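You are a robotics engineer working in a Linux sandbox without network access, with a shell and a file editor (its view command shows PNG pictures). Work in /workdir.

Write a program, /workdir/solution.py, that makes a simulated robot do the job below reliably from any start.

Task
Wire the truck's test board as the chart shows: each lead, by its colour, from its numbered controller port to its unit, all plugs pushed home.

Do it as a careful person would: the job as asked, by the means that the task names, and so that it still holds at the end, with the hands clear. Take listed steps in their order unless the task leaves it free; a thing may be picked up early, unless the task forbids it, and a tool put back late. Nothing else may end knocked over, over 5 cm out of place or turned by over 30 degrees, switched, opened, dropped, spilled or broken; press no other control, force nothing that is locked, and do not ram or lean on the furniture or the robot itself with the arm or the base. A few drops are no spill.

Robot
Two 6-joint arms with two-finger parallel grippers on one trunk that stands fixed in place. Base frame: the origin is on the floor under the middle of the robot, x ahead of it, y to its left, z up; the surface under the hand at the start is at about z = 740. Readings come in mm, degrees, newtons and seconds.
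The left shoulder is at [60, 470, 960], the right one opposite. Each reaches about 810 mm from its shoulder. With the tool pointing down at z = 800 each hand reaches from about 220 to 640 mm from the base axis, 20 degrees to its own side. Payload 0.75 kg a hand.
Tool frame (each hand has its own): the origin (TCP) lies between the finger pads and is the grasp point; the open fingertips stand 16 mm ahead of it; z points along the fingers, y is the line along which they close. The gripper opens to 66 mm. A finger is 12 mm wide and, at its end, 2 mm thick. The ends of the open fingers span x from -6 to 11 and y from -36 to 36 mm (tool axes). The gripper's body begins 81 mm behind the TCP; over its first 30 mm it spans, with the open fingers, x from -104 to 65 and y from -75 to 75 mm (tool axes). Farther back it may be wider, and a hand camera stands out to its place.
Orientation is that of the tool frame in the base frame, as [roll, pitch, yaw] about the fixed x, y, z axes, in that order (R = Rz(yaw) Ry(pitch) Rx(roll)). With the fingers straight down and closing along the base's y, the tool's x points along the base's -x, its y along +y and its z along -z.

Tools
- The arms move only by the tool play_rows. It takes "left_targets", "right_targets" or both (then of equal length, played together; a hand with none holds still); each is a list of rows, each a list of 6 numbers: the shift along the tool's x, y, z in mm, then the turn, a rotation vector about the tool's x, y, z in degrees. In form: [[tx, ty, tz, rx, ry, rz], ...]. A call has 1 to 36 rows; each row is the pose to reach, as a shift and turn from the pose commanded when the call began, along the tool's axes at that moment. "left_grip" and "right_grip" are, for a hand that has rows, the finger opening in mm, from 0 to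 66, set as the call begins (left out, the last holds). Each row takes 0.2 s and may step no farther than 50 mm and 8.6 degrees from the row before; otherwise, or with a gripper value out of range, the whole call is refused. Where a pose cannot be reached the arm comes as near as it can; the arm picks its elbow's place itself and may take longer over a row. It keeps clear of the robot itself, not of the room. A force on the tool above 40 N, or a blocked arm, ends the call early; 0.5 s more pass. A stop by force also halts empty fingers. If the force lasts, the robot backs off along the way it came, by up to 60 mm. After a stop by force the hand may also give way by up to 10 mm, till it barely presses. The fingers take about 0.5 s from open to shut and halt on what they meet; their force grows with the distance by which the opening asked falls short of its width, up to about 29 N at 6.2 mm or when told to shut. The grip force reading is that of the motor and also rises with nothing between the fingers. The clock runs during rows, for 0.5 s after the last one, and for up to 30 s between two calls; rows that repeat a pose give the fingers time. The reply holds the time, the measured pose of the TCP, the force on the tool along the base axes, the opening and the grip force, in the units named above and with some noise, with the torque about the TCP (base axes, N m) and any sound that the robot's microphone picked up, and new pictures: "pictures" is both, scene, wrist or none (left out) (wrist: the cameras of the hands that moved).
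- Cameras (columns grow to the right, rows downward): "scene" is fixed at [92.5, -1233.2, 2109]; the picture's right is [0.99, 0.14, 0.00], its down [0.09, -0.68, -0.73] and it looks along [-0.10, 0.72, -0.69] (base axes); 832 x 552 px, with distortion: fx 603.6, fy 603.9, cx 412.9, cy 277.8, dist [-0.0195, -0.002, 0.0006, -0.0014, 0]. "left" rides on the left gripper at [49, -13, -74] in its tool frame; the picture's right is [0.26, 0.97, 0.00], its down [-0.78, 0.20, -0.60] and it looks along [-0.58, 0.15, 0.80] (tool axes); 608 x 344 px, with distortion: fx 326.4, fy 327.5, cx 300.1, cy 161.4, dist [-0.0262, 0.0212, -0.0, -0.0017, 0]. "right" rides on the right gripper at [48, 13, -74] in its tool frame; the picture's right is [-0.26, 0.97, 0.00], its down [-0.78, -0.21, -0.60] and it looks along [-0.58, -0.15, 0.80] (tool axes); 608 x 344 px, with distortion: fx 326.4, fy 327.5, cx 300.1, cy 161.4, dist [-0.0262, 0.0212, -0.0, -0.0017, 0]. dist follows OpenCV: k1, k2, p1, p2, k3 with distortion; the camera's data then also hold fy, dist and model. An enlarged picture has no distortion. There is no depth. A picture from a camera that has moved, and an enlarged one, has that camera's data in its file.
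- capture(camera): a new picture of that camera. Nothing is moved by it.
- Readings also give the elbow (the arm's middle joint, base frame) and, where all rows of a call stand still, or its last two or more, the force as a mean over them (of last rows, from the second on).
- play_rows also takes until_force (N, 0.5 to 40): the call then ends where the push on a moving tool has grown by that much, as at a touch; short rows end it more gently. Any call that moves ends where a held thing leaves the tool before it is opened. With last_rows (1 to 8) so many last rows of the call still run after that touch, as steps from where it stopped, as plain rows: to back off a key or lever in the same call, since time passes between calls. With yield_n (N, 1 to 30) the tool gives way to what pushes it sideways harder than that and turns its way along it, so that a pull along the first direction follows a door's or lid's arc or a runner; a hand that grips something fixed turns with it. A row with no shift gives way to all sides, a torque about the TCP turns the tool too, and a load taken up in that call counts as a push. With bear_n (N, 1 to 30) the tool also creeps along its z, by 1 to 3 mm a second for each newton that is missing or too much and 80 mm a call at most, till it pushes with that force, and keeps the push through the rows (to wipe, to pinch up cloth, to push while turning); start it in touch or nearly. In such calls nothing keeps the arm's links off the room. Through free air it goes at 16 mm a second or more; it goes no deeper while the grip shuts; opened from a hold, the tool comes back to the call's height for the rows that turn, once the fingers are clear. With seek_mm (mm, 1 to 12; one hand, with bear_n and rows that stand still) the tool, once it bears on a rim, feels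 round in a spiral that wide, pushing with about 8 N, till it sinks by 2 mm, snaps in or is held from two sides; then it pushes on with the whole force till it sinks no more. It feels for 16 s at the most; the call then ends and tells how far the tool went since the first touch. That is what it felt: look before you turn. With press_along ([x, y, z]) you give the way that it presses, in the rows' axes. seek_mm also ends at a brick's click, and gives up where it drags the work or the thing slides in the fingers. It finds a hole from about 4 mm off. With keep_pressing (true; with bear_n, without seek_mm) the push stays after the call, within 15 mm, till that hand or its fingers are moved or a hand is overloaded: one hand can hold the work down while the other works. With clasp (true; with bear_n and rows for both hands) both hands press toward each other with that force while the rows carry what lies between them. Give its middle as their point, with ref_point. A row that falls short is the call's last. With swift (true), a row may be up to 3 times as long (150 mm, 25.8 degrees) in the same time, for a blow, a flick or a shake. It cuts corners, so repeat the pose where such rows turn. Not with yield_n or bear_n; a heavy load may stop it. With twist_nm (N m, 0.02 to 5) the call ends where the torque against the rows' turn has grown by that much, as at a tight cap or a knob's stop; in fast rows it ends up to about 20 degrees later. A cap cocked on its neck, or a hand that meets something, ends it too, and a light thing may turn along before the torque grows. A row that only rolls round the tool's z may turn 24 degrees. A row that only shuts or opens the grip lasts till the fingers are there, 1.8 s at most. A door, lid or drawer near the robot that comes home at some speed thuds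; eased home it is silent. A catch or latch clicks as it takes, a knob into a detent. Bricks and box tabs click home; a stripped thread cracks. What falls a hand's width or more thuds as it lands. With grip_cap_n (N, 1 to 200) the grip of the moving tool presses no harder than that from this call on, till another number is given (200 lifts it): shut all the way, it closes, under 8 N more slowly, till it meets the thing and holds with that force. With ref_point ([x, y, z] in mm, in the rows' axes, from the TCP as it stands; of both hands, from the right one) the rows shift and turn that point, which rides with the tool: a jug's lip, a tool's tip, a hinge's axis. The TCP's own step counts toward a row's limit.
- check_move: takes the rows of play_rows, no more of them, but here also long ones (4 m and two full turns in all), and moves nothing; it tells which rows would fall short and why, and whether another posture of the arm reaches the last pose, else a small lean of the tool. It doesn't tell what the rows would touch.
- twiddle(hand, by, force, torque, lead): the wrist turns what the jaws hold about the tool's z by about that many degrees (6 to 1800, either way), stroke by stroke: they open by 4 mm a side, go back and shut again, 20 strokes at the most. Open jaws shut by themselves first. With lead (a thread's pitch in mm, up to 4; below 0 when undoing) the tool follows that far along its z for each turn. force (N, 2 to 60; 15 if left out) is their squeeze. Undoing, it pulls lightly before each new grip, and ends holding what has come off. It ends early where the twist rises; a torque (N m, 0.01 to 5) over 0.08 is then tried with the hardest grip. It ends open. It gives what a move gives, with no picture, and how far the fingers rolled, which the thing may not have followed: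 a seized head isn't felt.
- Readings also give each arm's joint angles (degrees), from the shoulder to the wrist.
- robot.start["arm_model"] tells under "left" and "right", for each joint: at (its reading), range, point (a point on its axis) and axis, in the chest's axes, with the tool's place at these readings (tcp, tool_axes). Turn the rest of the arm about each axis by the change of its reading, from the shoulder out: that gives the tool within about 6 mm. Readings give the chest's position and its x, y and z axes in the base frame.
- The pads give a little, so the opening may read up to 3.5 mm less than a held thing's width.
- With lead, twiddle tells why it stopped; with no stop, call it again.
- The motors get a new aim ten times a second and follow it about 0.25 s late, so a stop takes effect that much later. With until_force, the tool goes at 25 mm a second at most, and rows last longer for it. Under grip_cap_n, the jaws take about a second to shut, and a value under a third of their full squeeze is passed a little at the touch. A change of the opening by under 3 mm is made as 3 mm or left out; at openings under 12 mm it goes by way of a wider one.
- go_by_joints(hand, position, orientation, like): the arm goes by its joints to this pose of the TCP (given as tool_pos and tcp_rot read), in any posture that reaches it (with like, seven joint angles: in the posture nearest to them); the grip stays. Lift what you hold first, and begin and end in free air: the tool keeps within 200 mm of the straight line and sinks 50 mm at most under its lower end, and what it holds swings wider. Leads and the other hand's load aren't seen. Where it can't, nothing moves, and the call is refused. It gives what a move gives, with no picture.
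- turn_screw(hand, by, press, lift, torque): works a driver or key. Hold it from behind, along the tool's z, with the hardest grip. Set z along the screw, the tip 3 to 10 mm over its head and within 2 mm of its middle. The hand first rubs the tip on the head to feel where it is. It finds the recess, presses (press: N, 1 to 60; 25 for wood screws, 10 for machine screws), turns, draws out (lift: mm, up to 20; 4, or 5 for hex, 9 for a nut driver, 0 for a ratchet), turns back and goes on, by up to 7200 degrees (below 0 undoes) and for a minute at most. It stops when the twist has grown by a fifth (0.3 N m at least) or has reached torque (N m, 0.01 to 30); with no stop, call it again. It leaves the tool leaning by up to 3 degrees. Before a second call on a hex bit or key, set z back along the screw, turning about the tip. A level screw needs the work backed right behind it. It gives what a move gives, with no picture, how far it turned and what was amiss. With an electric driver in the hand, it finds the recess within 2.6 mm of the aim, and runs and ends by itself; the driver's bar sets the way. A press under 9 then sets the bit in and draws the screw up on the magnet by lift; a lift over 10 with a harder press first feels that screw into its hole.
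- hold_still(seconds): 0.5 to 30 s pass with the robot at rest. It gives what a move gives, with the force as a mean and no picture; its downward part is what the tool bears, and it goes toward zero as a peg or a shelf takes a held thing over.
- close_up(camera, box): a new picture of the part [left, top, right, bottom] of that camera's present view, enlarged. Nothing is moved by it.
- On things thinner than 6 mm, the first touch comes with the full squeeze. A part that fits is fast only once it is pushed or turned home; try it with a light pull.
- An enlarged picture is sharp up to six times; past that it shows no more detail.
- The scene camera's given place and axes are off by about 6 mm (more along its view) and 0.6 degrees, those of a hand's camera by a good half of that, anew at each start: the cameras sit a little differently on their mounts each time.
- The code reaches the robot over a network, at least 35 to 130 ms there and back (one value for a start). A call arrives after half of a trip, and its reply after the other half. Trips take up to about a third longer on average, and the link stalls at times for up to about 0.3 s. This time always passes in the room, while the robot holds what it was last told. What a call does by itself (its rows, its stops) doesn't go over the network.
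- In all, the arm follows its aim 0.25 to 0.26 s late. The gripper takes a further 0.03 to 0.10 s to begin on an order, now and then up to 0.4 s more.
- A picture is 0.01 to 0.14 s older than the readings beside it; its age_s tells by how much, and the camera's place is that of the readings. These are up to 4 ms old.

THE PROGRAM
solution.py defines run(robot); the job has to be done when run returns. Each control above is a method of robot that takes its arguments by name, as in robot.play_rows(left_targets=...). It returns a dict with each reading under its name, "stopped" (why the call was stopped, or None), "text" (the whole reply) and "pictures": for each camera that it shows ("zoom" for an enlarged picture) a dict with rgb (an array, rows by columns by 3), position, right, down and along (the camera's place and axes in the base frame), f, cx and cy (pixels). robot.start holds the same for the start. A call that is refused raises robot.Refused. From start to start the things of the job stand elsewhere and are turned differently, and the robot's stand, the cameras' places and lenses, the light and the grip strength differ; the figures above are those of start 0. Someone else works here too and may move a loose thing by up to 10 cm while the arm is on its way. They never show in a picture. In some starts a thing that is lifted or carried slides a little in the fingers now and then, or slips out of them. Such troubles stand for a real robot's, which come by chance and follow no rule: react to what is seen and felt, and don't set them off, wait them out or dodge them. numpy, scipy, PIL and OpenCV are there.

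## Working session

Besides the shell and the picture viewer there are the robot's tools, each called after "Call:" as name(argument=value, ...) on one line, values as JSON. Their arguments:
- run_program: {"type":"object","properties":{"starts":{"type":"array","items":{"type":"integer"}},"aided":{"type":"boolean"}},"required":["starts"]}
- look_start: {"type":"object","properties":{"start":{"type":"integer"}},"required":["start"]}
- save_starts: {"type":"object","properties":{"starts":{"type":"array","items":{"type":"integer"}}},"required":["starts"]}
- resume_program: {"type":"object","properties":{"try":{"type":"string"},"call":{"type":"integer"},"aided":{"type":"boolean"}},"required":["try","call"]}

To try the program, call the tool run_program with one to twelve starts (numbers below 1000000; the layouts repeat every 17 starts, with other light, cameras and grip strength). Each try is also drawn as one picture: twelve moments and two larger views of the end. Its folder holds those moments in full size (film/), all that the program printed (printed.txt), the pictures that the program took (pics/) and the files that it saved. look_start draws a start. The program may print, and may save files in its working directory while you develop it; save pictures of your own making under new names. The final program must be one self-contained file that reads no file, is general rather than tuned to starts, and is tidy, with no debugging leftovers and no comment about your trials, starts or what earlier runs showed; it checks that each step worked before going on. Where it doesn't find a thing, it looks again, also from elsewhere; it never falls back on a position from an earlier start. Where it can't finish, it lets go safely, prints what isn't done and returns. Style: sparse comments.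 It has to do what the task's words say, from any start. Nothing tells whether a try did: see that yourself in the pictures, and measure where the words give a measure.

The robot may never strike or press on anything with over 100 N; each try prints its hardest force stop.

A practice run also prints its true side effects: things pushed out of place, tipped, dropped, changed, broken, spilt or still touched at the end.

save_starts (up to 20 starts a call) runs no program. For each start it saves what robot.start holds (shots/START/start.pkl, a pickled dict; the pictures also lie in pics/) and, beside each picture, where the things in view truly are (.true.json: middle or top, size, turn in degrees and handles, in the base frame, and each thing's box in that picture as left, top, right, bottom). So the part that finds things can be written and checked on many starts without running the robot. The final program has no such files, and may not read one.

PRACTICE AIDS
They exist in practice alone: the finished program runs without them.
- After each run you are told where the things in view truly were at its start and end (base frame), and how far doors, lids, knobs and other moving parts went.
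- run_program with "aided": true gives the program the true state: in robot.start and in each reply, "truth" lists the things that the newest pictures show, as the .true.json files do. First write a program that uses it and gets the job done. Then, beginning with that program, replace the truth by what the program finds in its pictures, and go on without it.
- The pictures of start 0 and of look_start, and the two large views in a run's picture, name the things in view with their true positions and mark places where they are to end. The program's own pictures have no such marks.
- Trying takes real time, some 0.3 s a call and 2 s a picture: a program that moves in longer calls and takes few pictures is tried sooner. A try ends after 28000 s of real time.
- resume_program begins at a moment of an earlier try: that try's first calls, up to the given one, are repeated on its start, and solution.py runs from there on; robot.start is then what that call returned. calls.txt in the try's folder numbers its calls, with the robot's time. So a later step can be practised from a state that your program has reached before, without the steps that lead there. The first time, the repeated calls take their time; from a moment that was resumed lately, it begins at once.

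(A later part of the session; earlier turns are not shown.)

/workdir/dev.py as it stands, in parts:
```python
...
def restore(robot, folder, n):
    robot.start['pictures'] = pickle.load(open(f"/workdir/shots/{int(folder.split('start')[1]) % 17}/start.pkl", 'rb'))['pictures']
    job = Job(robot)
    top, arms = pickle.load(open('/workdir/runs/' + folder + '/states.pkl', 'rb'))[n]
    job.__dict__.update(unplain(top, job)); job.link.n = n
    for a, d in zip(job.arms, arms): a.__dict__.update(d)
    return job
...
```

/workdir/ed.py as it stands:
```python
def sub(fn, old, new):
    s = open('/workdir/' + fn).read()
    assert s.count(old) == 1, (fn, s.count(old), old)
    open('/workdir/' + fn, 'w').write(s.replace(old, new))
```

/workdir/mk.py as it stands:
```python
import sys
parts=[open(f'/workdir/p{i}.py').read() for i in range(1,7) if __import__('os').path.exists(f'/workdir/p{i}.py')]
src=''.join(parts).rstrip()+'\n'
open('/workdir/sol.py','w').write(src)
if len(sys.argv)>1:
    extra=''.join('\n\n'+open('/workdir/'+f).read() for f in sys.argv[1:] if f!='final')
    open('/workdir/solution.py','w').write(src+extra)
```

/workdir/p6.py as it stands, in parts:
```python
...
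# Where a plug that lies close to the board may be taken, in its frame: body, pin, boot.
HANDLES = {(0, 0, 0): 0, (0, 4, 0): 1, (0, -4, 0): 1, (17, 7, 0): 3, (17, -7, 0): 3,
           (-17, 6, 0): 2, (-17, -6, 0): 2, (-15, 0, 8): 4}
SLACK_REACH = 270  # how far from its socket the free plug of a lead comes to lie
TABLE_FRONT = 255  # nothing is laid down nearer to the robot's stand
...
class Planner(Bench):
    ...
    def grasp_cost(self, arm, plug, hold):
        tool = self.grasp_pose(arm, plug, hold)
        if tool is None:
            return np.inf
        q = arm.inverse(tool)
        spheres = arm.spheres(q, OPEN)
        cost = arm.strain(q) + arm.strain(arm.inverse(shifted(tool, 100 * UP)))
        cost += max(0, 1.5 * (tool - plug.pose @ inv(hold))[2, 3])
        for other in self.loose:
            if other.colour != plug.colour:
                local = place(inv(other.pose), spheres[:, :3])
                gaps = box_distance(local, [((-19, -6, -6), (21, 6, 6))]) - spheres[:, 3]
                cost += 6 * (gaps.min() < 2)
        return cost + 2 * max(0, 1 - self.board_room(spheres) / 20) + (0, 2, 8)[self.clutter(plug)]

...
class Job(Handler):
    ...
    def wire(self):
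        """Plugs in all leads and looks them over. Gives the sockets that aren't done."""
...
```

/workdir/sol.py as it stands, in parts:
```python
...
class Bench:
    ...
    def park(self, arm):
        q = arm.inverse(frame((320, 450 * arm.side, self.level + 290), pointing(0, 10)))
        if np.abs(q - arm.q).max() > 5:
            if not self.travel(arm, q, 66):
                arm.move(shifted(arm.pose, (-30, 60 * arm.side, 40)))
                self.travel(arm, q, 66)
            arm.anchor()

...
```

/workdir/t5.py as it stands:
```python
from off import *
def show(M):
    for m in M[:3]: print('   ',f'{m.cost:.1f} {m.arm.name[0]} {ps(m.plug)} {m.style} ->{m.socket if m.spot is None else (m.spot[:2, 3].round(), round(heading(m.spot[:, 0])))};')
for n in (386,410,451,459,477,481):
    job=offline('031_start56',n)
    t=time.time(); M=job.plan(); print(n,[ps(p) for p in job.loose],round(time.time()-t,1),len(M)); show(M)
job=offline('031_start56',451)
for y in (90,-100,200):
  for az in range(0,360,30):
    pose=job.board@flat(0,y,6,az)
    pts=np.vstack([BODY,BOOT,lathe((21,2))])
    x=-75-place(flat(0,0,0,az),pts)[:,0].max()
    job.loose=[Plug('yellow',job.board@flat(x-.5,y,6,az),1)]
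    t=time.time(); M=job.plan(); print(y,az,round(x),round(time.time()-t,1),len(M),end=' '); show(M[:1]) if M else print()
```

```bash
cd /workdir && cat > ed1.py <<'EOF'
from ed import sub
sub('p6.py', '''HANDLES = {(0, 0, 0): 0, (0, 4, 0): 1, (0, -4, 0): 1, (17, 7, 0): 3, (17, -7, 0): 3,
           (-17, 6, 0): 2, (-17, -6, 0): 2, (-15, 0, 8): 4}
''', '''HANDLES = {(0, 0, 0): 0, (0, 4, 0): 1, (0, -4, 0): 1, (17, 7, 0): 6, (17, -7, 0): 6,
           (-17, 6, 0): 5, (-17, -6, 0): 5, (-15, 0, 8): 8}
''')
sub('p6.py', "cost += max(0, 1.5 * (tool - plug.pose @ inv(hold))[2, 3])", "cost += max(0, (tool - plug.pose @ inv(hold))[2, 3])")
EOF
python ed1.py && python mk.py dev.py dev2.py && python t5.py | grep -v "^\[" | head -24 | cut -c1-130
cat > e8.py <<'EOF'
def _run(robot):
    job = restore(robot, '031_start56', 481)
    print(job.wire())
    for arm in job.arms: job.park(arm)
EOF
python mk.py dev.py dev2.py e8.py; sed -n 479,483p runs/031_start56/calls.txt | cut -c1-120
```

```text
386 ['yellow(381,73,745 160 s0.86)', 'yellow(484,-85,755 167 s0.69)'] 1.4 148
    16.0 r yellow(484,-85,755 167 s0.69) (-14, 0, 0, (0, 0, 0)) ->(array([ 441., -272.]), -80);
    16.1 r yellow(484,-85,755 167 s0.69) (-14, 0, 0, (0, 0, 0)) ->(array([ 381., -312.]), -90);
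    16.3 r yellow(484,-85,755 167 s0.69) (-14, 0, 0, (0, 0, 0)) ->(array([ 320., -272.]), -100);
410 ['yellow(393,-237,745 -155 s0.90)', 'yellow(488,20,745 -175 s0.69)'] 1.2 136
    27.5 r yellow(393,-237,745 -155 s0.90) (17,) ->1;
    29.6 r yellow(393,-237,745 -155 s0.90) (17,) ->green;
    35.9 l yellow(488,20,745 -175 s0.69) (-28, 0, 0, (17, -7, 0)) ->(array([393., 148.]), 90);
451 ['yellow(472,25,745 125 s0.83)'] 1.4 201
    -7.9 r yellow(472,25,745 125 s0.83) (14, 25, 0, (0, 4, 0)) ->(array([289.,  89.]), 160);
    -7.8 r yellow(472,25,745 125 s0.83) (14, 25, 0, (0, 4, 0)) ->(array([277.,  43.]), 170);
    -7.1 r yellow(472,25,745 125 s0.83) (0, 25, 0, (0, 4, 0)) ->(array([289.,  89.]), 160);
459 ['yellow(474,21,745 116 s0.70)'] 1.4 180
    -7.7 r yellow(474,21,745 116 s0.70) (14, 25, 0, (0, 4, 0)) ->(array([289.,  89.]), 160);
    -7.6 r yellow(474,21,745 116 s0.70) (14, 25, 0, (0, 4, 0)) ->(array([277.,  43.]), 170);
    -6.7 r yellow(474,21,745 116 s0.70) (0, 25, 0, (0, 4, 0)) ->(array([289.,  89.]), 160);
477 ['yellow(478,28,745 107 s0.72)'] 1.4 202
    -0.9 r yellow(478,28,745 107 s0.72) (14, 25, 0, (17, 7, 0)) ->(array([289.,  89.]), 160);
    -0.8 r yellow(478,28,745 107 s0.72) (14, 25, 0, (17, 7, 0)) ->(array([277.,  43.]), 170);
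    -0.1 r yellow(478,28,745 107 s0.72) (28, 25, 0, (17, 7, 0)) ->(array([289.,  89.]), 160);
481 ['yellow(478,32,745 117 s0.82)'] 1.4 187
    -1.2 r yellow(478,32,745 117 s0.82) (14, 25, 0, (17, 7, 0)) ->(array([289.,  89.]), 160);
    -1.0 r yellow(478,32,745 117 s0.82) (14, 25, 0, (17, 7, 0)) ->(array([277.,  43.]), 170);
    -0.1 r yellow(478,32,745 117 s0.82) (14, 25, 0, (17, 7, 0)) ->(array([273.,  -3.]), 180);
479 891.3 s go_by_joints
480 896.1 s play_rows
481 896.2 s capture
482 901.4 s play_rows
483 902.1 s go_by_joints
```

Call:
resume_program(try="031_start56", call=481)

```text
start 56: the program ran to its end; ended at 1055 s after 87 calls; force stops 0; side effects: none; picture: runs/032_start56/film.png
truly, at the start (base frame, mm): orange lead middle [325.0, 30.0, 743.0]; orange plug middle [336.0, 203.0, 746.0], turned -80.0 degrees; orange plug middle [311.0, -142.0, 746.0], turned -95.0 degrees; yellow lead middle [314.0, -46.0, 743.0]; yellow plug middle [311.0, 127.0, 746.0], turned -73.0 degrees; red lead middle [397.0, 10.0, 743.0]; red plug middle [383.0, 182.0, 746.0], turned -61.0 degrees; red plug middle [409.0, -162.0, 746.0], turned -114.0 degrees; blue lead middle [387.0, -119.0, 743.0]; blue plug middle [366.0, 52.0, 746.0], turned -63.0 degrees; blue plug middle [407.0, -291.0, 746.0], turned -101.0 degrees; printed battery cover middle [430.0, 310.0, 749.0], turned -85.0 degrees; test board middle [558.0, -62.0, 768.0], turned -92.0 degrees; spares box right front ear middle [375.0, 387.0, 741.0], turned to -0.0 degrees (shut 90.0, open 0.0); spares box right side middle [464.0, 387.0, 741.0], turned to -0.0 degrees (shut 90.0, open 0.0); spares box right back ear middle [552.0, 387.0, 741.0], turned to 0.0 degrees (shut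 90.0, open 0.0)
truly, at the end (base frame, mm): orange lead middle [522.0, 33.0, 839.0]; orange plug middle [537.0, 154.0, 785.0], turned 74.0 degrees; orange plug middle [540.0, -80.0, 787.0], turned -163.0 degrees; yellow lead middle [498.0, 13.0, 814.0]; yellow plug middle [534.0, 69.0, 785.0], turned 162.0 degrees; yellow plug middle [542.0, -8.0, 787.0], turned -165.0 degrees; red lead middle [538.0, -102.0, 835.0]; red plug middle [526.0, -191.0, 785.0], turned 103.0 degrees; red plug middle [539.0, -116.0, 786.0], turned -167.0 degrees; blue lead middle [537.0, -170.0, 825.0]; blue plug middle [523.0, -275.0, 785.0], turned -3.0 degrees; blue plug middle [541.0, -44.0, 787.0], turned -80.0 degrees; spares box inner wall middle [316.0, 500.0, 741.0], turned to -0.0 degrees (shut 90.0, open 0.0); spares box wall top middle [345.0, 500.0, 741.0], turned to -0.0 degrees (shut 90.0, open 0.0); spares box front wall middle [374.0, 500.0, 741.0], turned to -0.0 degrees (shut 90.0, open 0.0); spares box right front ear middle [375.0, 387.0, 741.0], turned to -0.0 degrees (shut 90.0, open 0.0)
truly, parts that move: spares box right front ear turns from 90 (shut) to 0 (open) degrees: -0 at the start, -0 to -0 on the way, -0 at the end; spares box right side turns from 90 (shut) to 0 (open) degrees: -0 at the start, -0 to -0 on the way, -0 at the end; spares box right back ear turns from 90 (shut) to 0 (open) degrees: 0 at the start, 0 to 0 on the way, 0 at the end; spares box right lid wing turns from 90 (shut) to 0 (open) degrees: 0 at the start, 0 to 0 on the way, 0 at the end; spares box inner wall turns from 90 (shut) to 0 (open) degrees: -0 at the start, -0 to -0 on the way, -0 at the end; spares box wall top turns from 90 (shut) to 0 (open) degrees: -0 at the start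, -0 to -0 on the way, -0 at the end; spares box front wall turns from 90 (shut) to 0 (open) degrees: -0 at the start, -0 to -0 on the way, -0 at the end
[]
8 seated 1129s cpu 9s
```

```bash
cd /workdir; grep -E "plan|grip|carry|lay_down|take|close_look|find_plugs|push|seat_gap" runs/032_start56/log.txt | cut -c1-150 | head -36; python vw.py 032_start56 3 440 0-5 2>&1 | grep -v "^\["
```

```text
[485 v0] find_plugs yellow(477,28,748 100 s0.75)
[485 v0] plan -2.4 r yellow(477,28,748 100 s0.75) (14, 25, 0, (0, 4, 0)) ->(array([289.,  89.]), 160); 238
[490 v1] find_plugs yellow(477,30,747 107 s0.89)
[490 v1] close_look yellow(477,30,747 107 s0.89) 0.94/64 0.96/101 
[492 v2] find_plugs yellow(477,29,746 107 s0.90)
[492 v2] close_look yellow(477,29,746 107 s0.90) 0.97/67 0.97/103 
[495 v2] grip 0 10.9 30.9
[496 v2] take True
[498 v2] carry True [61. 45. 73. 27. 43. 61.] 10.9
[500 v2] grip 26 25.9 0.0
[501 v2] lay_down
[503 v3] find_plugs yellow(328,72,745 134 s0.86)
[503 v3] plan -23.6 l yellow(328,72,745 134 s0.86) (22,) ->green; 7
[508 v4] find_plugs yellow(329,71,745 135 s0.94)
[508 v4] close_look yellow(329,71,744 135 s0.94) 0.93/62 0.96/101 
[510 v5] find_plugs yellow(329,71,746 135 s0.94)
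[510 v5] close_look yellow(329,71,745 135 s0.94) 0.94/64 0.97/102 
[513 v5] grip 0 10.8 31.3
[515 v6] take True
[517 v6] carry True [  58.   39.  106. -115.   48.  146.] 10.8
[538 v9] push True 18
[539 v9] grip 22 21.8 0.0
[543 v10] seat_gap -0.4 0.80/142 0.76/86 0.81/90 0.79/87 0.33/35 
[550 v11] seat_gap 0.4 0.79/224 0.87/92 0.87/95 0.88/92 0.46/48 
[552 v12] seat_gap 0.5 0.70/203 0.85/87 0.85/90 0.48/50 0.37/38 
[554 v13] seat_gap 0.0 0.76/188 0.95/99 0.96/101 0.95/99 0.47/49 
[556 v14] seat_gap 0.1 0.72/171 0.96/99 0.95/100 0.96/100 0.50/53 
[560 v15] seat_gap 0.7 0.61/171 0.97/97 0.97/98 0.97/96 0.39/30 
[562 v16] seat_gap -0.1 0.67/183 0.94/102 0.94/102 0.95/102 0.38/41 
[564 v17] seat_gap -0.4 0.71/183 0.93/100 0.93/98 0.93/99 0.39/40 
[566 v18] seat_gap 0.6 0.84/189 0.93/99 0.92/96 0.92/98 0.39/40 
```

View /workdir/v/a.png

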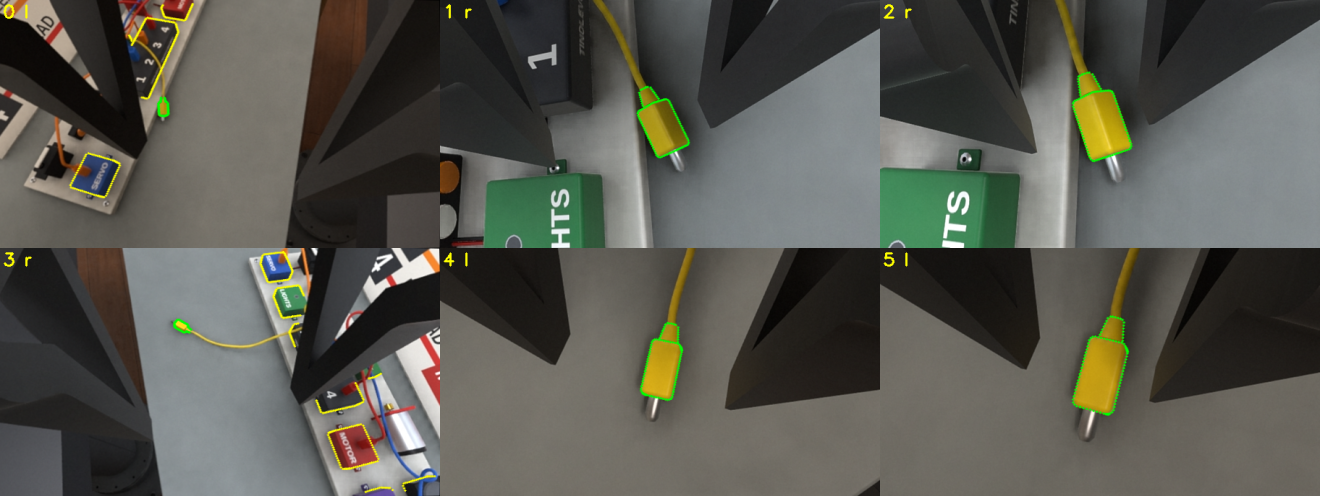

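```bash
cd /workdir && python mk.py dev.py dev2.py && awk 'length>100' sol.py
```

```text
                cost += sum(3 * coincide(move.plug._replace(pose=move.spot), plug._replace(pose=spot))
```

Call:
run_program(starts=[59,60,61,62,65,66,67,71,72,73,80,90])

```text
start 59: the program ran to its end; ended at 963 s after 530 calls; force stops 0; side effects: none; picture: runs/033_start59/film.png
truly, at the start (base frame, mm): orange lead middle [282.0, 63.0, 743.0]; orange plug middle [317.0, -105.0, 746.0], turned -87.0 degrees; yellow lead middle [252.0, -8.0, 743.0]; yellow plug middle [265.0, -181.0, 746.0], turned -104.0 degrees; red lead middle [366.0, 75.0, 743.0]; red plug middle [353.0, 247.0, 746.0], turned -61.0 degrees; red plug middle [378.0, -97.0, 746.0], turned -114.0 degrees; blue lead middle [294.0, -12.0, 744.0]; blue plug middle [312.0, 158.0, 746.0], turned -108.0 degrees; blue plug middle [310.0, -182.0, 746.0], turned -131.0 degrees; printed battery cover middle [380.0, 410.0, 749.0], turned -85.0 degrees; test board middle [505.0, 72.0, 768.0], turned -85.0 degrees; spares box right front ear middle [325.0, 487.0, 741.0], turned to -0.0 degrees (shut 90.0, open 0.0); spares box right side middle [414.0, 487.0, 741.0], turned to -0.0 degrees (shut 90.0, open 0.0)
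truly, at the end (base frame, mm): orange lead middle [476.0, 175.0, 851.0]; orange plug middle [458.0, 284.0, 785.0], turned 13.0 degrees; orange plug middle [488.0, 52.0, 786.0], turned 170.0 degrees; yellow lead middle [448.0, 207.0, 818.0]; yellow plug middle [482.0, 124.0, 786.0], turned 80.0 degrees; yellow plug middle [465.0, 199.0, 785.0], turned 172.0 degrees; red lead middle [506.0, -29.0, 874.0]; red plug middle [491.0, 17.0, 786.0], turned -11.0 degrees; red plug middle [488.0, -60.0, 785.0], turned -159.0 degrees; blue lead middle [497.0, -22.0, 851.0]; blue plug middle [485.0, 88.0, 787.0], turned 79.0 degrees; blue plug middle [495.0, -145.0, 785.0], turned -160.0 degrees; printed battery cover middle [380.0, 410.0, 749.0], turned -85.0 degrees; spares box right front ear middle [325.0, 487.0, 741.0], turned to -0.0 degrees (shut 90.0, open 0.0); trailer wheel middle [465.0, -556.0, 790.0], turned -90.0 degrees; spares box right side middle [414.0, 487.0, 741.0], turned to -0.0 degrees (shut 90.0, open 0.0)
truly, parts that move: spares box right front ear turns from 90 (shut) to 0 (open) degrees: -0 at the start, -0 to -0 on the way, -0 at the end; spares box right side turns from 90 (shut) to 0 (open) degrees: -0 at the start, -0 to -0 on the way, -0 at the end; spares box right back ear turns from 90 (shut) to 0 (open) degrees: 0 at the start, 0 to 0 on the way, 0 at the end; spares box front wall turns from 90 (shut) to 0 (open) degrees: -0 at the start, -0 to -0 on the way, -0 at the end; spares box wall top turns from 90 (shut) to 0 (open) degrees: -0 at the start, -0 to -0 on the way, -0 at the end; spares box inner wall turns from 90 (shut) to 0 (open) degrees: -0 at the start, -0 to -0 on the way, -0 at the end
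8 seated 1165s cpu 51s

start 60: the program ran to its end; ended at 869 s after 480 calls; force stops 0; side effects: none; picture: runs/033_start60/film.png
truly, at the start (base frame, mm): orange lead middle [354.0, -1.0, 743.0]; orange plug middle [344.0, 172.0, 746.0], turned 39.0 degrees; orange plug middle [369.0, -173.0, 746.0], turned 157.0 degrees; yellow lead middle [323.0, -73.0, 743.0]; yellow plug middle [282.0, 94.0, 746.0], turned -62.0 degrees; yellow plug middle [363.0, -241.0, 746.0], turned -110.0 degrees; red lead middle [396.0, -78.0, 743.0]; red plug middle [377.0, 94.0, 746.0], turned -6.0 degrees; red plug middle [412.0, -250.0, 746.0], turned -162.0 degrees; blue lead middle [417.0, -142.0, 743.0]; blue plug middle [401.0, 30.0, 746.0], turned -54.0 degrees; blue plug middle [438.0, -314.0, 746.0], turned -104.0 degrees; test board middle [571.0, -86.0, 768.0], turned -85.0 degrees; printed battery cover middle [430.0, 260.0, 749.0], turned -85.0 degrees; leaf spring middle [630.0, -574.0, 767.0], turned -90.0 degrees
truly, at the end (base frame, mm): orange lead middle [537.0, 4.0, 852.0]; orange plug middle [524.0, 126.0, 785.0], turned -8.0 degrees; orange plug middle [553.0, -106.0, 787.0], turned 110.0 degrees; yellow lead middle [547.0, 34.0, 867.0]; yellow plug middle [531.0, 41.0, 784.0], turned 78.0 degrees; yellow plug middle [548.0, -34.0, 787.0], turned -160.0 degrees; red lead middle [580.0, -192.0, 870.0]; red plug middle [557.0, -142.0, 787.0], turned 19.0 degrees; red plug middle [554.0, -219.0, 785.0], turned -171.0 degrees; blue lead middle [552.0, -193.0, 846.0]; blue plug middle [551.0, -70.0, 787.0], turned -162.0 degrees; spares box inner wall middle [316.0, 450.0, 741.0], turned to -0.0 degrees (shut 90.0, open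 0.0); spares box front wall middle [375.0, 450.0, 741.0], turned to -0.0 degrees (shut 90.0, open 0.0); spares box left front ear middle [375.0, 563.0, 741.0], turned to -0.0 degrees (shut 90.0, open 0.0); spares box right front ear middle [375.0, 337.0, 741.0], turned to -0.0 degrees (shut 90.0, open 0.0); spares box middle [464.0, 450.0, 741.0], turned -90.0 degrees
truly, parts that move: spares box right front ear turns from 90 (shut) to 0 (open) degrees: -0 at the start, -0 to -0 on the way, -0 at the end; spares box right side turns from 90 (shut) to 0 (open) degrees: -0 at the start, -0 to -0 on the way, -0 at the end; spares box inner wall turns from 90 (shut) to 0 (open) degrees: -0 at the start, -0 to -0 on the way, -0 at the end; spares box front wall turns from 90 (shut) to 0 (open) degrees: -0 at the start, -0 to -0 on the way, -0 at the end; spares box right back ear turns from 90 (shut) to 0 (open) degrees: 0 at the start, 0 to 0 on the way, 0 at the end; spares box right lid wing turns from 90 (shut) to 0 (open) degrees: 0 at the start, 0 to 0 on the way, 0 at the end; spares box left front ear turns from 90 (shut) to 0 (open) degrees: -0 at the start, -0 to -0 on the way, -0 at the end; spares box wall top turns from 90 (shut) to 0 (open) degrees: -0 at the start, -0 to -0 on the way, -0 at the end
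8 seated 1038s cpu 44s

start 61: the program ran to its end; ended at 941 s after 502 calls; force stops 0; side effects: none; picture: runs/033_start61/film.png
truly, at the start (base frame, mm): orange lead middle [440.0, -21.0, 743.0]; orange plug middle [456.0, 151.0, 746.0], turned 101.0 degrees; orange plug middle [420.0, -192.0, 746.0], turned -112.0 degrees; yellow lead middle [277.0, -39.0, 743.0]; yellow plug middle [277.0, 134.0, 746.0], turned -80.0 degrees; yellow plug middle [276.0, -211.0, 746.0], turned -109.0 degrees; red lead middle [454.0, 100.0, 744.0]; red plug middle [442.0, 272.0, 746.0], turned 155.0 degrees; red plug middle [475.0, -71.0, 746.0], turned 39.0 degrees; blue lead middle [419.0, -83.0, 744.0]; blue plug middle [467.0, 82.0, 746.0], turned -106.0 degrees; blue plug middle [383.0, -252.0, 746.0], turned -174.0 degrees; test board middle [578.0, 14.0, 768.0], turned -93.0 degrees; printed battery cover middle [430.0, 360.0, 749.0], turned -85.0 degrees
truly, at the end (base frame, mm): orange lead middle [557.0, 111.0, 852.0]; orange plug middle [559.0, 230.0, 785.0], turned 7.0 degrees; orange plug middle [559.0, -3.0, 786.0], turned -167.0 degrees; yellow lead middle [572.0, 139.0, 866.0]; yellow plug middle [556.0, 145.0, 785.0], turned 74.0 degrees; yellow plug middle [563.0, 69.0, 787.0], turned -146.0 degrees; red lead middle [531.0, -82.0, 873.0]; red plug middle [557.0, -39.0, 787.0], turned -30.0 degrees; red plug middle [543.0, -115.0, 785.0], turned 10.0 degrees; blue lead middle [554.0, -88.0, 851.0]; blue plug middle [539.0, -199.0, 784.0], turned -179.0 degrees; blue plug middle [561.0, 33.0, 786.0], turned -153.0 degrees; spares box right front ear middle [375.0, 437.0, 741.0], turned to -0.0 degrees (shut 90.0, open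 0.0); spares box inner wall middle [316.0, 550.0, 741.0], turned to -0.0 degrees (shut 90.0, open 0.0); spares box front wall middle [374.0, 550.0, 741.0], turned to -0.0 degrees (shut 90.0, open 0.0); printed battery cover middle [430.0, 360.0, 749.0], turned -85.0 degrees
truly, parts that move: spares box right front ear turns from 90 (shut) to 0 (open) degrees: -0 at the start, -0 to -0 on the way, -0 at the end; spares box right side turns from 90 (shut) to 0 (open) degrees: -0 at the start, -0 to -0 on the way, -0 at the end; spares box right back ear turns from 90 (shut) to 0 (open) degrees: 0 at the start, 0 to 0 on the way, 0 at the end; spares box right lid wing turns from 90 (shut) to 0 (open) degrees: 0 at the start, 0 to 0 on the way, 0 at the end; spares box inner wall turns from 90 (shut) to 0 (open) degrees: -0 at the start, -0 to -0 on the way, -0 at the end; spares box front wall turns from 90 (shut) to 0 (open) degrees: -0 at the start, -0 to -0 on the way, -0 at the end; spares box wall top turns from 90 (shut) to 0 (open) degrees: -0 at the start, -0 to -0 on the way, -0 at the end
8 seated 1203s cpu 45s

start 62: the program ran to its end; ended at 952 s after 529 calls; force stops 0; side effects: none; picture: runs/033_start62/film.png
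truly, at the start (base frame, mm): orange lead middle [341.0, -34.0, 743.0]; orange plug middle [343.0, 138.0, 746.0], turned -81.0 degrees; orange plug middle [338.0, -207.0, 746.0], turned -110.0 degrees; yellow lead middle [306.0, -55.0, 743.0]; yellow plug middle [307.0, 118.0, 746.0], turned -80.0 degrees; yellow plug middle [304.0, -228.0, 746.0], turned -110.0 degrees; red lead middle [436.0, 44.0, 743.0]; red plug middle [408.0, 209.0, 746.0], turned -81.0 degrees; red plug middle [391.0, -112.0, 749.0], turned 16.0 degrees; blue lead middle [386.0, -54.0, 743.0]; blue plug middle [384.0, 117.0, 746.0], turned -65.0 degrees; blue plug middle [412.0, -224.0, 746.0], turned -103.0 degrees; test board middle [554.0, -8.0, 768.0], turned -94.0 degrees; printed battery cover middle [430.0, 360.0, 749.0], turned -85.0 degrees; spares box right front ear middle [375.0, 437.0, 741.0], turned to -0.0 degrees (shut 90.0, open 0.0); spares box right side middle [464.0, 437.0, 741.0], turned to -0.0 degrees (shut 90.0, open 0.0)
truly, at the end (base frame, mm): orange lead middle [546.0, 98.0, 850.0]; orange plug middle [542.0, 208.0, 785.0], turned 80.0 degrees; yellow lead middle [558.0, 114.0, 864.0]; yellow plug middle [536.0, 123.0, 785.0], turned 68.0 degrees; yellow plug middle [540.0, 46.0, 787.0], turned -158.0 degrees; red lead middle [564.0, -84.0, 852.0]; red plug middle [516.0, -136.0, 785.0], turned -78.0 degrees; blue lead middle [537.0, -94.0, 837.0]; blue plug middle [509.0, -221.0, 785.0], turned 8.0 degrees; spares box right front ear middle [375.0, 437.0, 741.0], turned to -0.0 degrees (shut 90.0, open 0.0); spares box inner wall middle [316.0, 550.0, 741.0], turned to -0.0 degrees (shut 90.0, open 0.0); spares box wall top middle [345.0, 550.0, 741.0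], turned to -0.0 degrees (shut 90.0, open 0.0); spares box front wall middle [374.0, 550.0, 741.0], turned to -0.0 degrees (shut 90.0, open 0.0); printed battery cover middle [430.0, 360.0, 749.0], turned -85.0 degrees; spares box right side middle [464.0, 437.0, 741.0], turned to -0.0 degrees (shut 90.0, open 0.0); spares box middle [464.0, 550.0, 741.0], turned -90.0 degrees
truly, parts that move: spares box right front ear turns from 90 (shut) to 0 (open) degrees: -0 at the start, -0 to -0 on the way, -0 at the end; spares box right side turns from 90 (shut) to 0 (open) degrees: -0 at the start, -0 to -0 on the way, -0 at the end; spares box right back ear turns from 90 (shut) to 0 (open) degrees: 0 at the start, 0 to 0 on the way, 0 at the end; spares box inner wall turns from 90 (shut) to 0 (open) degrees: -0 at the start, -0 to -0 on the way, -0 at the end; spares box front wall turns from 90 (shut) to 0 (open) degrees: -0 at the start, -0 to -0 on the way, -0 at the end; spares box wall top turns from 90 (shut) to 0 (open) degrees: -0 at the start, -0 to -0 on the way, -0 at the end; spares box right lid wing turns from 90 (shut) to 0 (open) degrees: 0 at the start, 0 to 0 on the way, 0 at the end
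8 seated 1184s cpu 47s

start 65: the program ran to its end; ended at 942 s after 515 calls; force stops 0; side effects: none; picture: runs/033_start65/film.png
truly, at the start (base frame, mm): orange lead middle [280.0, 51.0, 743.0]; orange plug middle [246.0, 221.0, 746.0], turned -71.0 degrees; orange plug middle [310.0, -119.0, 746.0], turned -105.0 degrees; yellow lead middle [288.0, -135.0, 743.0]; yellow plug middle [307.0, -307.0, 746.0], turned -102.0 degrees; red lead middle [335.0, -15.0, 743.0]; red plug middle [341.0, 158.0, 746.0], turned -37.0 degrees; red plug middle [326.0, -188.0, 746.0], turned -138.0 degrees; blue lead middle [352.0, -76.0, 743.0]; blue plug middle [333.0, 95.0, 746.0], turned -82.0 degrees; blue plug middle [367.0, -248.0, 746.0], turned -95.0 degrees; leaf spring middle [580.0, -524.0, 767.0], turned -90.0 degrees; test board middle [517.0, -7.0, 768.0], turned -82.0 degrees; printed battery cover middle [380.0, 310.0, 749.0], turned -85.0 degrees; spring rest middle [580.0, -550.0, 752.0], turned -90.0 degrees; leaf spring middle [580.0, -576.0, 767.0], turned -90.0 degrees
truly, at the end (base frame, mm): orange lead middle [484.0, 94.0, 852.0]; orange plug middle [461.0, 202.0, 784.0], turned 82.0 degrees; orange plug middle [501.0, -28.0, 787.0], turned -160.0 degrees; yellow lead middle [486.0, 107.0, 870.0]; yellow plug middle [472.0, 118.0, 785.0], turned -8.0 degrees; yellow plug middle [492.0, 43.0, 786.0], turned -159.0 degrees; red lead middle [512.0, -143.0, 838.0]; red plug middle [506.0, -63.0, 786.0], turned -17.0 degrees; red plug middle [505.0, -140.0, 785.0], turned -171.0 degrees; blue lead middle [514.0, -103.0, 852.0]; blue plug middle [496.0, 8.0, 787.0], turned 111.0 degrees; blue plug middle [517.0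, -224.0, 785.0], turned 176.0 degrees; spares box front wall middle [325.0, 500.0, 741.0], turned to -0.0 degrees (shut 90.0, open 0.0); spares box right front ear middle [325.0, 387.0, 741.0], turned to -0.0 degrees (shut 90.0, open 0.0); spares box middle [414.0, 500.0, 741.0], turned -90.0 degrees; spares box right side middle [414.0, 387.0, 741.0], turned to -0.0 degrees (shut 90.0, open 0.0)
truly, parts that move: spares box right front ear turns from 90 (shut) to 0 (open) degrees: -0 at the start, -0 to -0 on the way, -0 at the end; spares box right side turns from 90 (shut) to 0 (open) degrees: -0 at the start, -0 to -0 on the way, -0 at the end; spares box right back ear turns from 90 (shut) to 0 (open) degrees: 0 at the start, 0 to 0 on the way, 0 at the end; spares box front wall turns from 90 (shut) to 0 (open) degrees: -0 at the start, -0 to -0 on the way, -0 at the end; spares box wall top turns from 90 (shut) to 0 (open) degrees: -0 at the start, -0 to -0 on the way, -0 at the end; spares box inner wall turns from 90 (shut) to 0 (open) degrees: -0 at the start, -0 to -0 on the way, -0 at the end
8 seated 1126s cpu 46s

start 66: the program ran to its end; ended at 877 s after 478 calls; force stops 0; side effects: none; picture: runs/033_start66/film.png
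truly, at the start (base frame, mm): orange lead middle [334.0, 215.0, 743.0]; orange plug middle [349.0, 387.0, 746.0], turned -86.0 degrees; orange plug middle [316.0, 43.0, 746.0], turned -114.0 degrees; yellow lead middle [280.0, 140.0, 743.0]; yellow plug middle [271.0, 313.0, 746.0], turned -77.0 degrees; yellow plug middle [288.0, -32.0, 746.0], turned -106.0 degrees; red lead middle [382.0, 196.0, 743.0]; red plug middle [385.0, 369.0, 746.0], turned -67.0 degrees; red plug middle [377.0, 24.0, 746.0], turned -119.0 degrees; blue lead middle [360.0, 93.0, 743.0]; blue plug middle [350.0, 266.0, 746.0], turned -71.0 degrees; blue plug middle [367.0, -79.0, 746.0], turned -104.0 degrees; printed battery cover middle [380.0, 460.0, 749.0], turned -85.0 degrees; test board middle [494.0, 126.0, 768.0], turned -87.0 degrees; spares box right side middle [414.0, 537.0, 741.0], turned to -0.0 degrees (shut 90.0, open 0.0); spares box right front ear middle [325.0, 537.0, 741.0], turned to -0.0 degrees (shut 90.0, open 0.0)
truly, at the end (base frame, mm): orange lead middle [466.0, 208.0, 814.0]; orange plug middle [477.0, 107.0, 786.0], turned -14.0 degrees; orange plug middle [456.0, 339.0, 785.0], turned -149.0 degrees; yellow lead middle [491.0, 243.0, 865.0]; yellow plug middle [460.0, 254.0, 784.0], turned 16.0 degrees; yellow plug middle [474.0, 178.0, 787.0], turned 168.0 degrees; red lead middle [500.0, -4.0, 830.0]; red plug middle [473.0, -6.0, 784.0], turned -11.0 degrees; red plug middle [479.0, 71.0, 787.0], turned -101.0 degrees; blue lead middle [482.0, 25.0, 853.0]; blue plug middle [475.0, 143.0, 787.0], turned -14.0 degrees; blue plug middle [476.0, -91.0, 785.0], turned -163.0 degrees; trailer wheel middle [465.0, -506.0, 790.0], turned -90.0 degrees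; printed battery cover middle [380.0, 460.0, 749.0], turned -85.0 degrees; spares box right front ear middle [325.0, 537.0, 741.0], turned to -0.0 degrees (shut 90.0, open 0.0); spares box right side middle [414.0, 537.0, 741.0], turned to -0.0 degrees (shut 90.0, open 0.0)
truly, parts that move: spares box right side turns from 90 (shut) to 0 (open) degrees: -0 at the start, -0 to -0 on the way, -0 at the end; spares box right front ear turns from 90 (shut) to 0 (open) degrees: -0 at the start, -0 to -0 on the way, -0 at the end; spares box inner wall turns from 90 (shut) to 0 (open) degrees: -0 at the start, -0 to -0 on the way, -0 at the end; spares box right back ear turns from 90 (shut) to 0 (open) degrees: 0 at the start, 0 to 0 on the way, 0 at the end
8 seated 1088s cpu 42s

start 67: the program ran to its end; ended at 956 s after 529 calls; force stops 0; side effects: none; picture: runs/033_start67/film.png
truly, at the start (base frame, mm): orange lead middle [292.0, 40.0, 743.0]; orange plug middle [290.0, -133.0, 746.0], turned -110.0 degrees; yellow lead middle [253.0, 17.0, 743.0]; yellow plug middle [245.0, 189.0, 746.0], turned -78.0 degrees; yellow plug middle [259.0, -156.0, 746.0], turned -107.0 degrees; red lead middle [368.0, 0.0, 743.0]; red plug middle [378.0, 173.0, 746.0], turned -69.0 degrees; red plug middle [356.0, -172.0, 746.0], turned -122.0 degrees; blue lead middle [323.0, -118.0, 743.0]; blue plug middle [338.0, 55.0, 746.0], turned -76.0 degrees; blue plug middle [307.0, -290.0, 746.0], turned -112.0 degrees; printed battery cover middle [380.0, 310.0, 749.0], turned -85.0 degrees; test board middle [512.0, -61.0, 768.0], turned -97.0 degrees; spares box right front ear middle [325.0, 387.0, 741.0], turned to -0.0 degrees (shut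 90.0, open 0.0); spares box right side middle [414.0, 387.0, 741.0], turned to -0.0 degrees (shut 90.0, open 0.0); leaf spring middle [580.0, -524.0, 767.0], turned -90.0 degrees
truly, at the end (base frame, mm): orange lead middle [511.0, 46.0, 850.0]; orange plug middle [510.0, 156.0, 785.0], turned 79.0 degrees; orange plug middle [493.0, -77.0, 787.0], turned -173.0 degrees; yellow lead middle [504.0, 65.0, 867.0]; yellow plug middle [499.0, 72.0, 785.0], turned 67.0 degrees; yellow plug middle [501.0, -5.0, 786.0], turned -171.0 degrees; red lead middle [496.0, -127.0, 869.0]; red plug middle [488.0, -112.0, 787.0], turned 97.0 degrees; red plug middle [470.0, -187.0, 785.0], turned -177.0 degrees; blue lead middle [461.0, -166.0, 825.0]; blue plug middle [460.0, -271.0, 785.0], turned -7.0 degrees; blue plug middle [496.0, -41.0, 787.0], turned -170.0 degrees; spares box front wall middle [325.0, 500.0, 741.0], turned to -0.0 degrees (shut 90.0, open 0.0); spares box wall top middle [295.0, 500.0, 741.0], turned to -0.0 degrees (shut 90.0, open 0.0); spares box right front ear middle [325.0, 387.0, 741.0], turned to -0.0 degrees (shut 90.0, open 0.0); spares box inner wall middle [266.0, 500.0, 741.0], turned to -0.0 degrees (shut 90.0, open 0.0)
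truly, parts that move: spares box right front ear turns from 90 (shut) to 0 (open) degrees: -0 at the start, -0 to -0 on the way, -0 at the end; spares box right side turns from 90 (shut) to 0 (open) degrees: -0 at the start, -0 to -0 on the way, -0 at the end; spares box right back ear turns from 90 (shut) to 0 (open) degrees: 0 at the start, 0 to 0 on the way, 0 at the end; spares box front wall turns from 90 (shut) to 0 (open) degrees: -0 at the start, -0 to -0 on the way, -0 at the end; spares box inner wall turns from 90 (shut) to 0 (open) degrees: -0 at the start, -0 to -0 on the way, -0 at the end; spares box wall top turns from 90 (shut) to 0 (open) degrees: -0 at the start, -0 to -0 on the way, -0 at the end
8 seated 1118s cpu 50s

start 71: the program ran to its end; ended at 1297 s after 655 calls; force stops 0; side effects: none; picture: runs/033_start71/film.png
truly, at the start (base frame, mm): orange lead middle [343.0, 144.0, 743.0]; orange plug middle [333.0, 316.0, 746.0], turned -77.0 degrees; orange plug middle [352.0, -29.0, 746.0], turned -106.0 degrees; yellow lead middle [325.0, -37.0, 743.0]; yellow plug middle [299.0, 134.0, 746.0], turned -72.0 degrees; yellow plug middle [349.0, -208.0, 746.0], turned -101.0 degrees; red lead middle [408.0, 74.0, 743.0]; red plug middle [371.0, 241.0, 746.0], turned -38.0 degrees; red plug middle [450.0, -93.0, 746.0], turned -80.0 degrees; blue lead middle [419.0, -77.0, 743.0]; blue plug middle [452.0, 92.0, 746.0], turned -83.0 degrees; blue plug middle [384.0, -246.0, 746.0], turned -111.0 degrees; printed battery cover middle [430.0, 360.0, 749.0], turned -85.0 degrees; test board middle [555.0, 52.0, 768.0], turned -89.0 degrees; spares box right front ear middle [375.0, 437.0, 741.0], turned to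 -0.0 degrees (shut 90.0, open 0.0); spares box right side middle [464.0, 437.0, 741.0], turned to -0.0 degrees (shut 90.0, open 0.0)
truly, at the end (base frame, mm): orange lead middle [549.0, 159.0, 849.0]; orange plug middle [532.0, 269.0, 784.0], turned 8.0 degrees; orange plug middle [541.0, 36.0, 786.0], turned 166.0 degrees; yellow lead middle [520.0, 166.0, 870.0]; yellow plug middle [531.0, 184.0, 785.0], turned -14.0 degrees; yellow plug middle [542.0, 107.0, 788.0], turned -120.0 degrees; red lead middle [549.0, 13.0, 815.0]; red plug middle [531.0, -76.0, 785.0], turned 51.0 degrees; blue lead middle [515.0, -32.0, 830.0]; blue plug middle [530.0, -161.0, 785.0], turned 93.0 degrees; blue plug middle [541.0, 72.0, 787.0], turned -154.0 degrees; spares box right front ear middle [375.0, 437.0, 741.0], turned to -0.0 degrees (shut 90.0, open 0.0); spares box inner wall middle [316.0, 550.0, 741.0], turned to -0.0 degrees (shut 90.0, open 0.0); spares box wall top middle [345.0, 550.0, 741.0], turned to -0.0 degrees (shut 90.0, open 0.0); spares box front wall middle [375.0, 550.0, 741.0], turned to -0.0 degrees (shut 90.0, open 0.0); printed battery cover middle [430.0, 360.0, 749.0], turned -85.0 degrees
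truly, parts that move: spares box right front ear turns from 90 (shut) to 0 (open) degrees: -0 at the start, -0 to -0 on the way, -0 at the end; spares box right side turns from 90 (shut) to 0 (open) degrees: -0 at the start, -0 to -0 on the way, -0 at the end; spares box right lid wing turns from 90 (shut) to 0 (open) degrees: 0 at the start, 0 to 0 on the way, 0 at the end; spares box right back ear turns from 90 (shut) to 0 (open) degrees: 0 at the start, 0 to 0 on the way, 0 at the end; spares box inner wall turns from 90 (shut) to 0 (open) degrees: -0 at the start, -0 to -0 on the way, -0 at the end; spares box wall top turns from 90 (shut) to 0 (open) degrees: -0 at the start, -0 to -0 on the way, -0 at the end; spares box front wall turns from 90 (shut) to 0 (open) degrees: -0 at the start, -0 to -0 on the way, -0 at the end
Not done: the yellow lead is not home in port 1
8 seated 1476s cpu 55s

start 72: the program ran to its end; ended at 908 s after 503 calls; force stops 0; side effects: none; picture: runs/033_start72/film.png
truly, at the start (base frame, mm): orange lead middle [340.0, 28.0, 743.0]; orange plug middle [290.0, 194.0, 746.0], turned -68.0 degrees; orange plug middle [385.0, -139.0, 746.0], turned -75.0 degrees; yellow lead middle [312.0, 50.0, 744.0]; yellow plug middle [329.0, 219.0, 746.0], turned -67.0 degrees; yellow plug middle [299.0, -120.0, 746.0], turned -152.0 degrees; red lead middle [350.0, 94.0, 743.0]; red plug middle [358.0, 265.0, 746.0], turned -36.0 degrees; red plug middle [304.0, -69.0, 746.0], turned -155.0 degrees; blue lead middle [373.0, -41.0, 743.0]; blue plug middle [367.0, 131.0, 746.0], turned -71.0 degrees; blue plug middle [369.0, -213.0, 746.0], turned -105.0 degrees; test board middle [501.0, 75.0, 768.0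], turned -87.0 degrees; printed battery cover middle [380.0, 410.0, 749.0], turned -85.0 degrees; wiring chart middle [740.0, 7.0, 873.0], turned -83.0 degrees
truly, at the end (base frame, mm): orange lead middle [476.0, 179.0, 851.0]; orange plug middle [462.0, 288.0, 785.0], turned 9.0 degrees; orange plug middle [483.0, 56.0, 787.0], turned -161.0 degrees; yellow lead middle [491.0, 181.0, 869.0]; yellow plug middle [466.0, 204.0, 785.0], turned 88.0 degrees; yellow plug middle [480.0, 128.0, 787.0], turned 168.0 degrees; red lead middle [493.0, -27.0, 875.0]; red plug middle [485.0, 20.0, 787.0], turned -13.0 degrees; red plug middle [479.0, -56.0, 785.0], turned -163.0 degrees; blue lead middle [485.0, -26.0, 849.0]; blue plug middle [481.0, 92.0, 787.0], turned 77.0 degrees; blue plug middle [483.0, -141.0, 785.0], turned -163.0 degrees; printed battery cover middle [380.0, 410.0, 749.0], turned -85.0 degrees; spares box right front ear middle [325.0, 487.0, 741.0], turned to -0.0 degrees (shut 90.0, open 0.0); trailer wheel middle [465.0, -556.0, 790.0], turned -90.0 degrees; spares box right side middle [414.0, 487.0, 741.0], turned to -0.0 degrees (shut 90.0, open 0.0)
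truly, parts that move: spares box right side turns from 90 (shut) to 0 (open) degrees: -0 at the start, -0 to -0 on the way, -0 at the end; spares box right front ear turns from 90 (shut) to 0 (open) degrees: -0 at the start, -0 to -0 on the way, -0 at the end; spares box front wall turns from 90 (shut) to 0 (open) degrees: -0 at the start, -0 to -0 on the way, -0 at the end; spares box right back ear turns from 90 (shut) to 0 (open) degrees: 0 at the start, 0 to 0 on the way, 0 at the end
8 seated 1103s cpu 46s

start 73: the program ran to its end; ended at 976 s after 536 calls; force stops 0; side effects: none; picture: runs/033_start73/film.png
truly, at the start (base frame, mm): orange lead middle [325.0, 30.0, 743.0]; orange plug middle [336.0, 203.0, 746.0], turned -80.0 degrees; orange plug middle [311.0, -142.0, 746.0], turned -95.0 degrees; yellow lead middle [314.0, -46.0, 743.0]; yellow plug middle [311.0, 127.0, 746.0], turned -73.0 degrees; yellow plug middle [314.0, -218.0, 746.0], turned -103.0 degrees; red lead middle [397.0, 10.0, 743.0]; red plug middle [383.0, 182.0, 746.0], turned -61.0 degrees; red plug middle [409.0, -162.0, 746.0], turned -114.0 degrees; blue lead middle [387.0, -119.0, 743.0]; blue plug middle [366.0, 52.0, 746.0], turned -63.0 degrees; blue plug middle [407.0, -291.0, 746.0], turned -101.0 degrees; test board middle [558.0, -62.0, 768.0], turned -92.0 degrees; printed battery cover middle [430.0, 310.0, 749.0], turned -85.0 degrees; spares box right front ear middle [375.0, 387.0, 741.0], turned to -0.0 degrees (shut 90.0, open 0.0); spares box right side middle [464.0, 387.0, 741.0], turned to -0.0 degrees (shut 90.0, open 0.0)
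truly, at the end (base frame, mm): orange lead middle [542.0, 29.0, 850.0]; orange plug middle [536.0, 154.0, 785.0], turned -16.0 degrees; orange plug middle [538.0, -80.0, 787.0], turned 103.0 degrees; yellow lead middle [540.0, 65.0, 862.0]; yellow plug middle [533.0, 69.0, 785.0], turned 73.0 degrees; yellow plug middle [541.0, -8.0, 787.0], turned -167.0 degrees; red lead middle [534.0, -103.0, 817.0]; red plug middle [524.0, -191.0, 785.0], turned 104.0 degrees; red plug middle [537.0, -116.0, 787.0], turned -166.0 degrees; blue lead middle [535.0, -172.0, 824.0]; blue plug middle [539.0, -44.0, 786.0], turned -80.0 degrees; spares box inner wall middle [316.0, 500.0, 741.0], turned to -0.0 degrees (shut 90.0, open 0.0); spares box front wall middle [374.0, 500.0, 741.0], turned to -0.0 degrees (shut 90.0, open 0.0); spares box right front ear middle [375.0, 387.0, 741.0], turned to -0.0 degrees (shut 90.0, open 0.0); spares box middle [464.0, 500.0, 741.0], turned -90.0 degrees; spares box right side middle [464.0, 387.0, 741.0], turned to -0.0 degrees (shut 90.0, open 0.0)
truly, parts that move: spares box right front ear turns from 90 (shut) to 0 (open) degrees: -0 at the start, -0 to -0 on the way, -0 at the end; spares box right side turns from 90 (shut) to 0 (open) degrees: -0 at the start, -0 to -0 on the way, -0 at the end; spares box right back ear turns from 90 (shut) to 0 (open) degrees: 0 at the start, 0 to 0 on the way, 0 at the end; spares box inner wall turns from 90 (shut) to 0 (open) degrees: -0 at the start, -0 to -0 on the way, -0 at the end; spares box front wall turns from 90 (shut) to 0 (open) degrees: -0 at the start, -0 to -0 on the way, -0 at the end; spares box wall top turns from 90 (shut) to 0 (open) degrees: -0 at the start, -0 to -0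 on the way, -0 at the end
8 seated 1177s cpu 47s

start 80: the program ran to its end; ended at 1042 s after 572 calls; force stops 0; side effects: none; picture: runs/033_start80/film.png
truly, at the start (base frame, mm): orange lead middle [360.0, 3.0, 743.0]; orange plug middle [378.0, 174.0, 746.0], turned -87.0 degrees; orange plug middle [341.0, -169.0, 746.0], turned -115.0 degrees; yellow lead middle [286.0, -25.0, 743.0]; yellow plug middle [292.0, 147.0, 746.0], turned -82.0 degrees; yellow plug middle [278.0, -198.0, 746.0], turned -112.0 degrees; red lead middle [430.0, 128.0, 744.0]; red plug middle [406.0, 299.0, 746.0], turned -35.0 degrees; red plug middle [442.0, -43.0, 746.0], turned -78.0 degrees; blue lead middle [431.0, -16.0, 743.0]; blue plug middle [444.0, 156.0, 746.0], turned 32.0 degrees; blue plug middle [428.0, -188.0, 746.0], turned -120.0 degrees; test board middle [561.0, -10.0, 768.0], turned -89.0 degrees; printed battery cover middle [430.0, 360.0, 749.0], turned -85.0 degrees; spares box right front ear middle [375.0, 437.0, 741.0], turned to -0.0 degrees (shut 90.0, open 0.0)
truly, at the end (base frame, mm): orange lead middle [541.0, 94.0, 852.0]; orange plug middle [528.0, 205.0, 785.0], turned -2.0 degrees; orange plug middle [543.0, -28.0, 786.0], turned -161.0 degrees; yellow lead middle [544.0, 110.0, 870.0]; yellow plug middle [530.0, 120.0, 785.0], turned -13.0 degrees; yellow plug middle [542.0, 44.0, 787.0], turned -153.0 degrees; red lead middle [540.0, -132.0, 856.0]; red plug middle [544.0, -64.0, 786.0], turned -26.0 degrees; red plug middle [535.0, -140.0, 785.0], turned 7.0 degrees; blue lead middle [529.0, -106.0, 844.0]; blue plug middle [542.0, 8.0, 787.0], turned -15.0 degrees; blue plug middle [536.0, -225.0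, 785.0], turned 172.0 degrees; spares box right front ear middle [375.0, 437.0, 741.0], turned to -0.0 degrees (shut 90.0, open 0.0); spares box inner wall middle [316.0, 550.0, 741.0], turned to -0.0 degrees (shut 90.0, open 0.0); spares box front wall middle [375.0, 550.0, 741.0], turned to -0.0 degrees (shut 90.0, open 0.0); printed battery cover middle [430.0, 360.0, 749.0], turned -85.0 degrees
truly, parts that move: spares box right front ear turns from 90 (shut) to 0 (open) degrees: -0 at the start, -0 to -0 on the way, -0 at the end; spares box right side turns from 90 (shut) to 0 (open) degrees: -0 at the start, -0 to -0 on the way, -0 at the end; spares box right back ear turns from 90 (shut) to 0 (open) degrees: 0 at the start, 0 to 0 on the way, 0 at the end; spares box inner wall turns from 90 (shut) to 0 (open) degrees: -0 at the start, -0 to -0 on the way, -0 at the end; spares box front wall turns from 90 (shut) to 0 (open) degrees: -0 at the start, -0 to -0 on the way, -0 at the end; spares box wall top turns from 90 (shut) to 0 (open) degrees: -0 at the start, -0 to -0 on the way, -0 at the end
8 seated 1340s cpu 51s

start 90: the program ran to its end; ended at 991 s after 538 calls; force stops 0; side effects: none; picture: runs/033_start90/film.png
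truly, at the start (base frame, mm): orange lead middle [325.0, 30.0, 743.0]; orange plug middle [336.0, 203.0, 746.0], turned -80.0 degrees; orange plug middle [311.0, -142.0, 746.0], turned -95.0 degrees; yellow lead middle [314.0, -46.0, 743.0]; yellow plug middle [311.0, 127.0, 746.0], turned -73.0 degrees; yellow plug middle [314.0, -218.0, 746.0], turned -103.0 degrees; red lead middle [397.0, 10.0, 743.0]; red plug middle [383.0, 182.0, 746.0], turned -61.0 degrees; red plug middle [409.0, -162.0, 746.0], turned -114.0 degrees; blue lead middle [387.0, -119.0, 743.0]; blue plug middle [366.0, 52.0, 746.0], turned -63.0 degrees; blue plug middle [407.0, -291.0, 746.0], turned -101.0 degrees; test board middle [558.0, -62.0, 768.0], turned -92.0 degrees; leaf spring middle [630.0, -524.0, 767.0], turned -90.0 degrees; printed battery cover middle [430.0, 310.0, 749.0], turned -85.0 degrees; spring rest middle [630.0, -550.0, 752.0], turned -90.0 degrees
truly, at the end (base frame, mm): orange lead middle [545.0, 44.0, 850.0]; orange plug middle [537.0, 153.0, 785.0], turned 83.0 degrees; orange plug middle [539.0, -80.0, 787.0], turned -168.0 degrees; yellow lead middle [540.0, 64.0, 865.0]; yellow plug middle [533.0, 69.0, 785.0], turned -16.0 degrees; yellow plug middle [541.0, -8.0, 787.0], turned -168.0 degrees; red lead middle [535.0, -102.0, 817.0]; red plug middle [525.0, -191.0, 785.0], turned 100.0 degrees; red plug middle [538.0, -116.0, 787.0], turned -169.0 degrees; blue lead middle [535.0, -171.0, 824.0]; blue plug middle [523.0, -276.0, 785.0], turned -2.0 degrees; blue plug middle [540.0, -44.0, 787.0], turned -81.0 degrees; spares box inner wall middle [316.0, 500.0, 741.0], turned to -0.0 degrees (shut 90.0, open 0.0); spares box front wall middle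 [375.0, 500.0, 741.0], turned to -0.0 degrees (shut 90.0, open 0.0); spares box right front ear middle [375.0, 387.0, 741.0], turned to -0.0 degrees (shut 90.0, open 0.0); spares box middle [464.0, 500.0, 741.0], turned -90.0 degrees
truly, parts that move: spares box right front ear turns from 90 (shut) to 0 (open) degrees: -0 at the start, -0 to -0 on the way, -0 at the end; spares box right side turns from 90 (shut) to 0 (open) degrees: -0 at the start, -0 to -0 on the way, -0 at the end; spares box right back ear turns from 90 (shut) to 0 (open) degrees: 0 at the start, 0 to 0 on the way, 0 at the end; spares box inner wall turns from 90 (shut) to 0 (open) degrees: -0 at the start, -0 to -0 on the way, -0 at the end; spares box right lid wing turns from 90 (shut) to 0 (open) degrees: 0 at the start, 0 to 0 on the way, 0 at the end; spares box front wall turns from 90 (shut) to 0 (open) degrees: -0 at the start, -0 to -0 on the way, -0 at the end; spares box left front ear turns from 90 (shut) to 0 (open) degrees: -0 at the start, -0 to -0 on the way, -0 at the end; spares box wall top turns from 90 (shut) to 0 (open) degrees: -0 at the start, -0 to -0 on the way, -0 at the end
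8 seated 1209s cpu 49s
```

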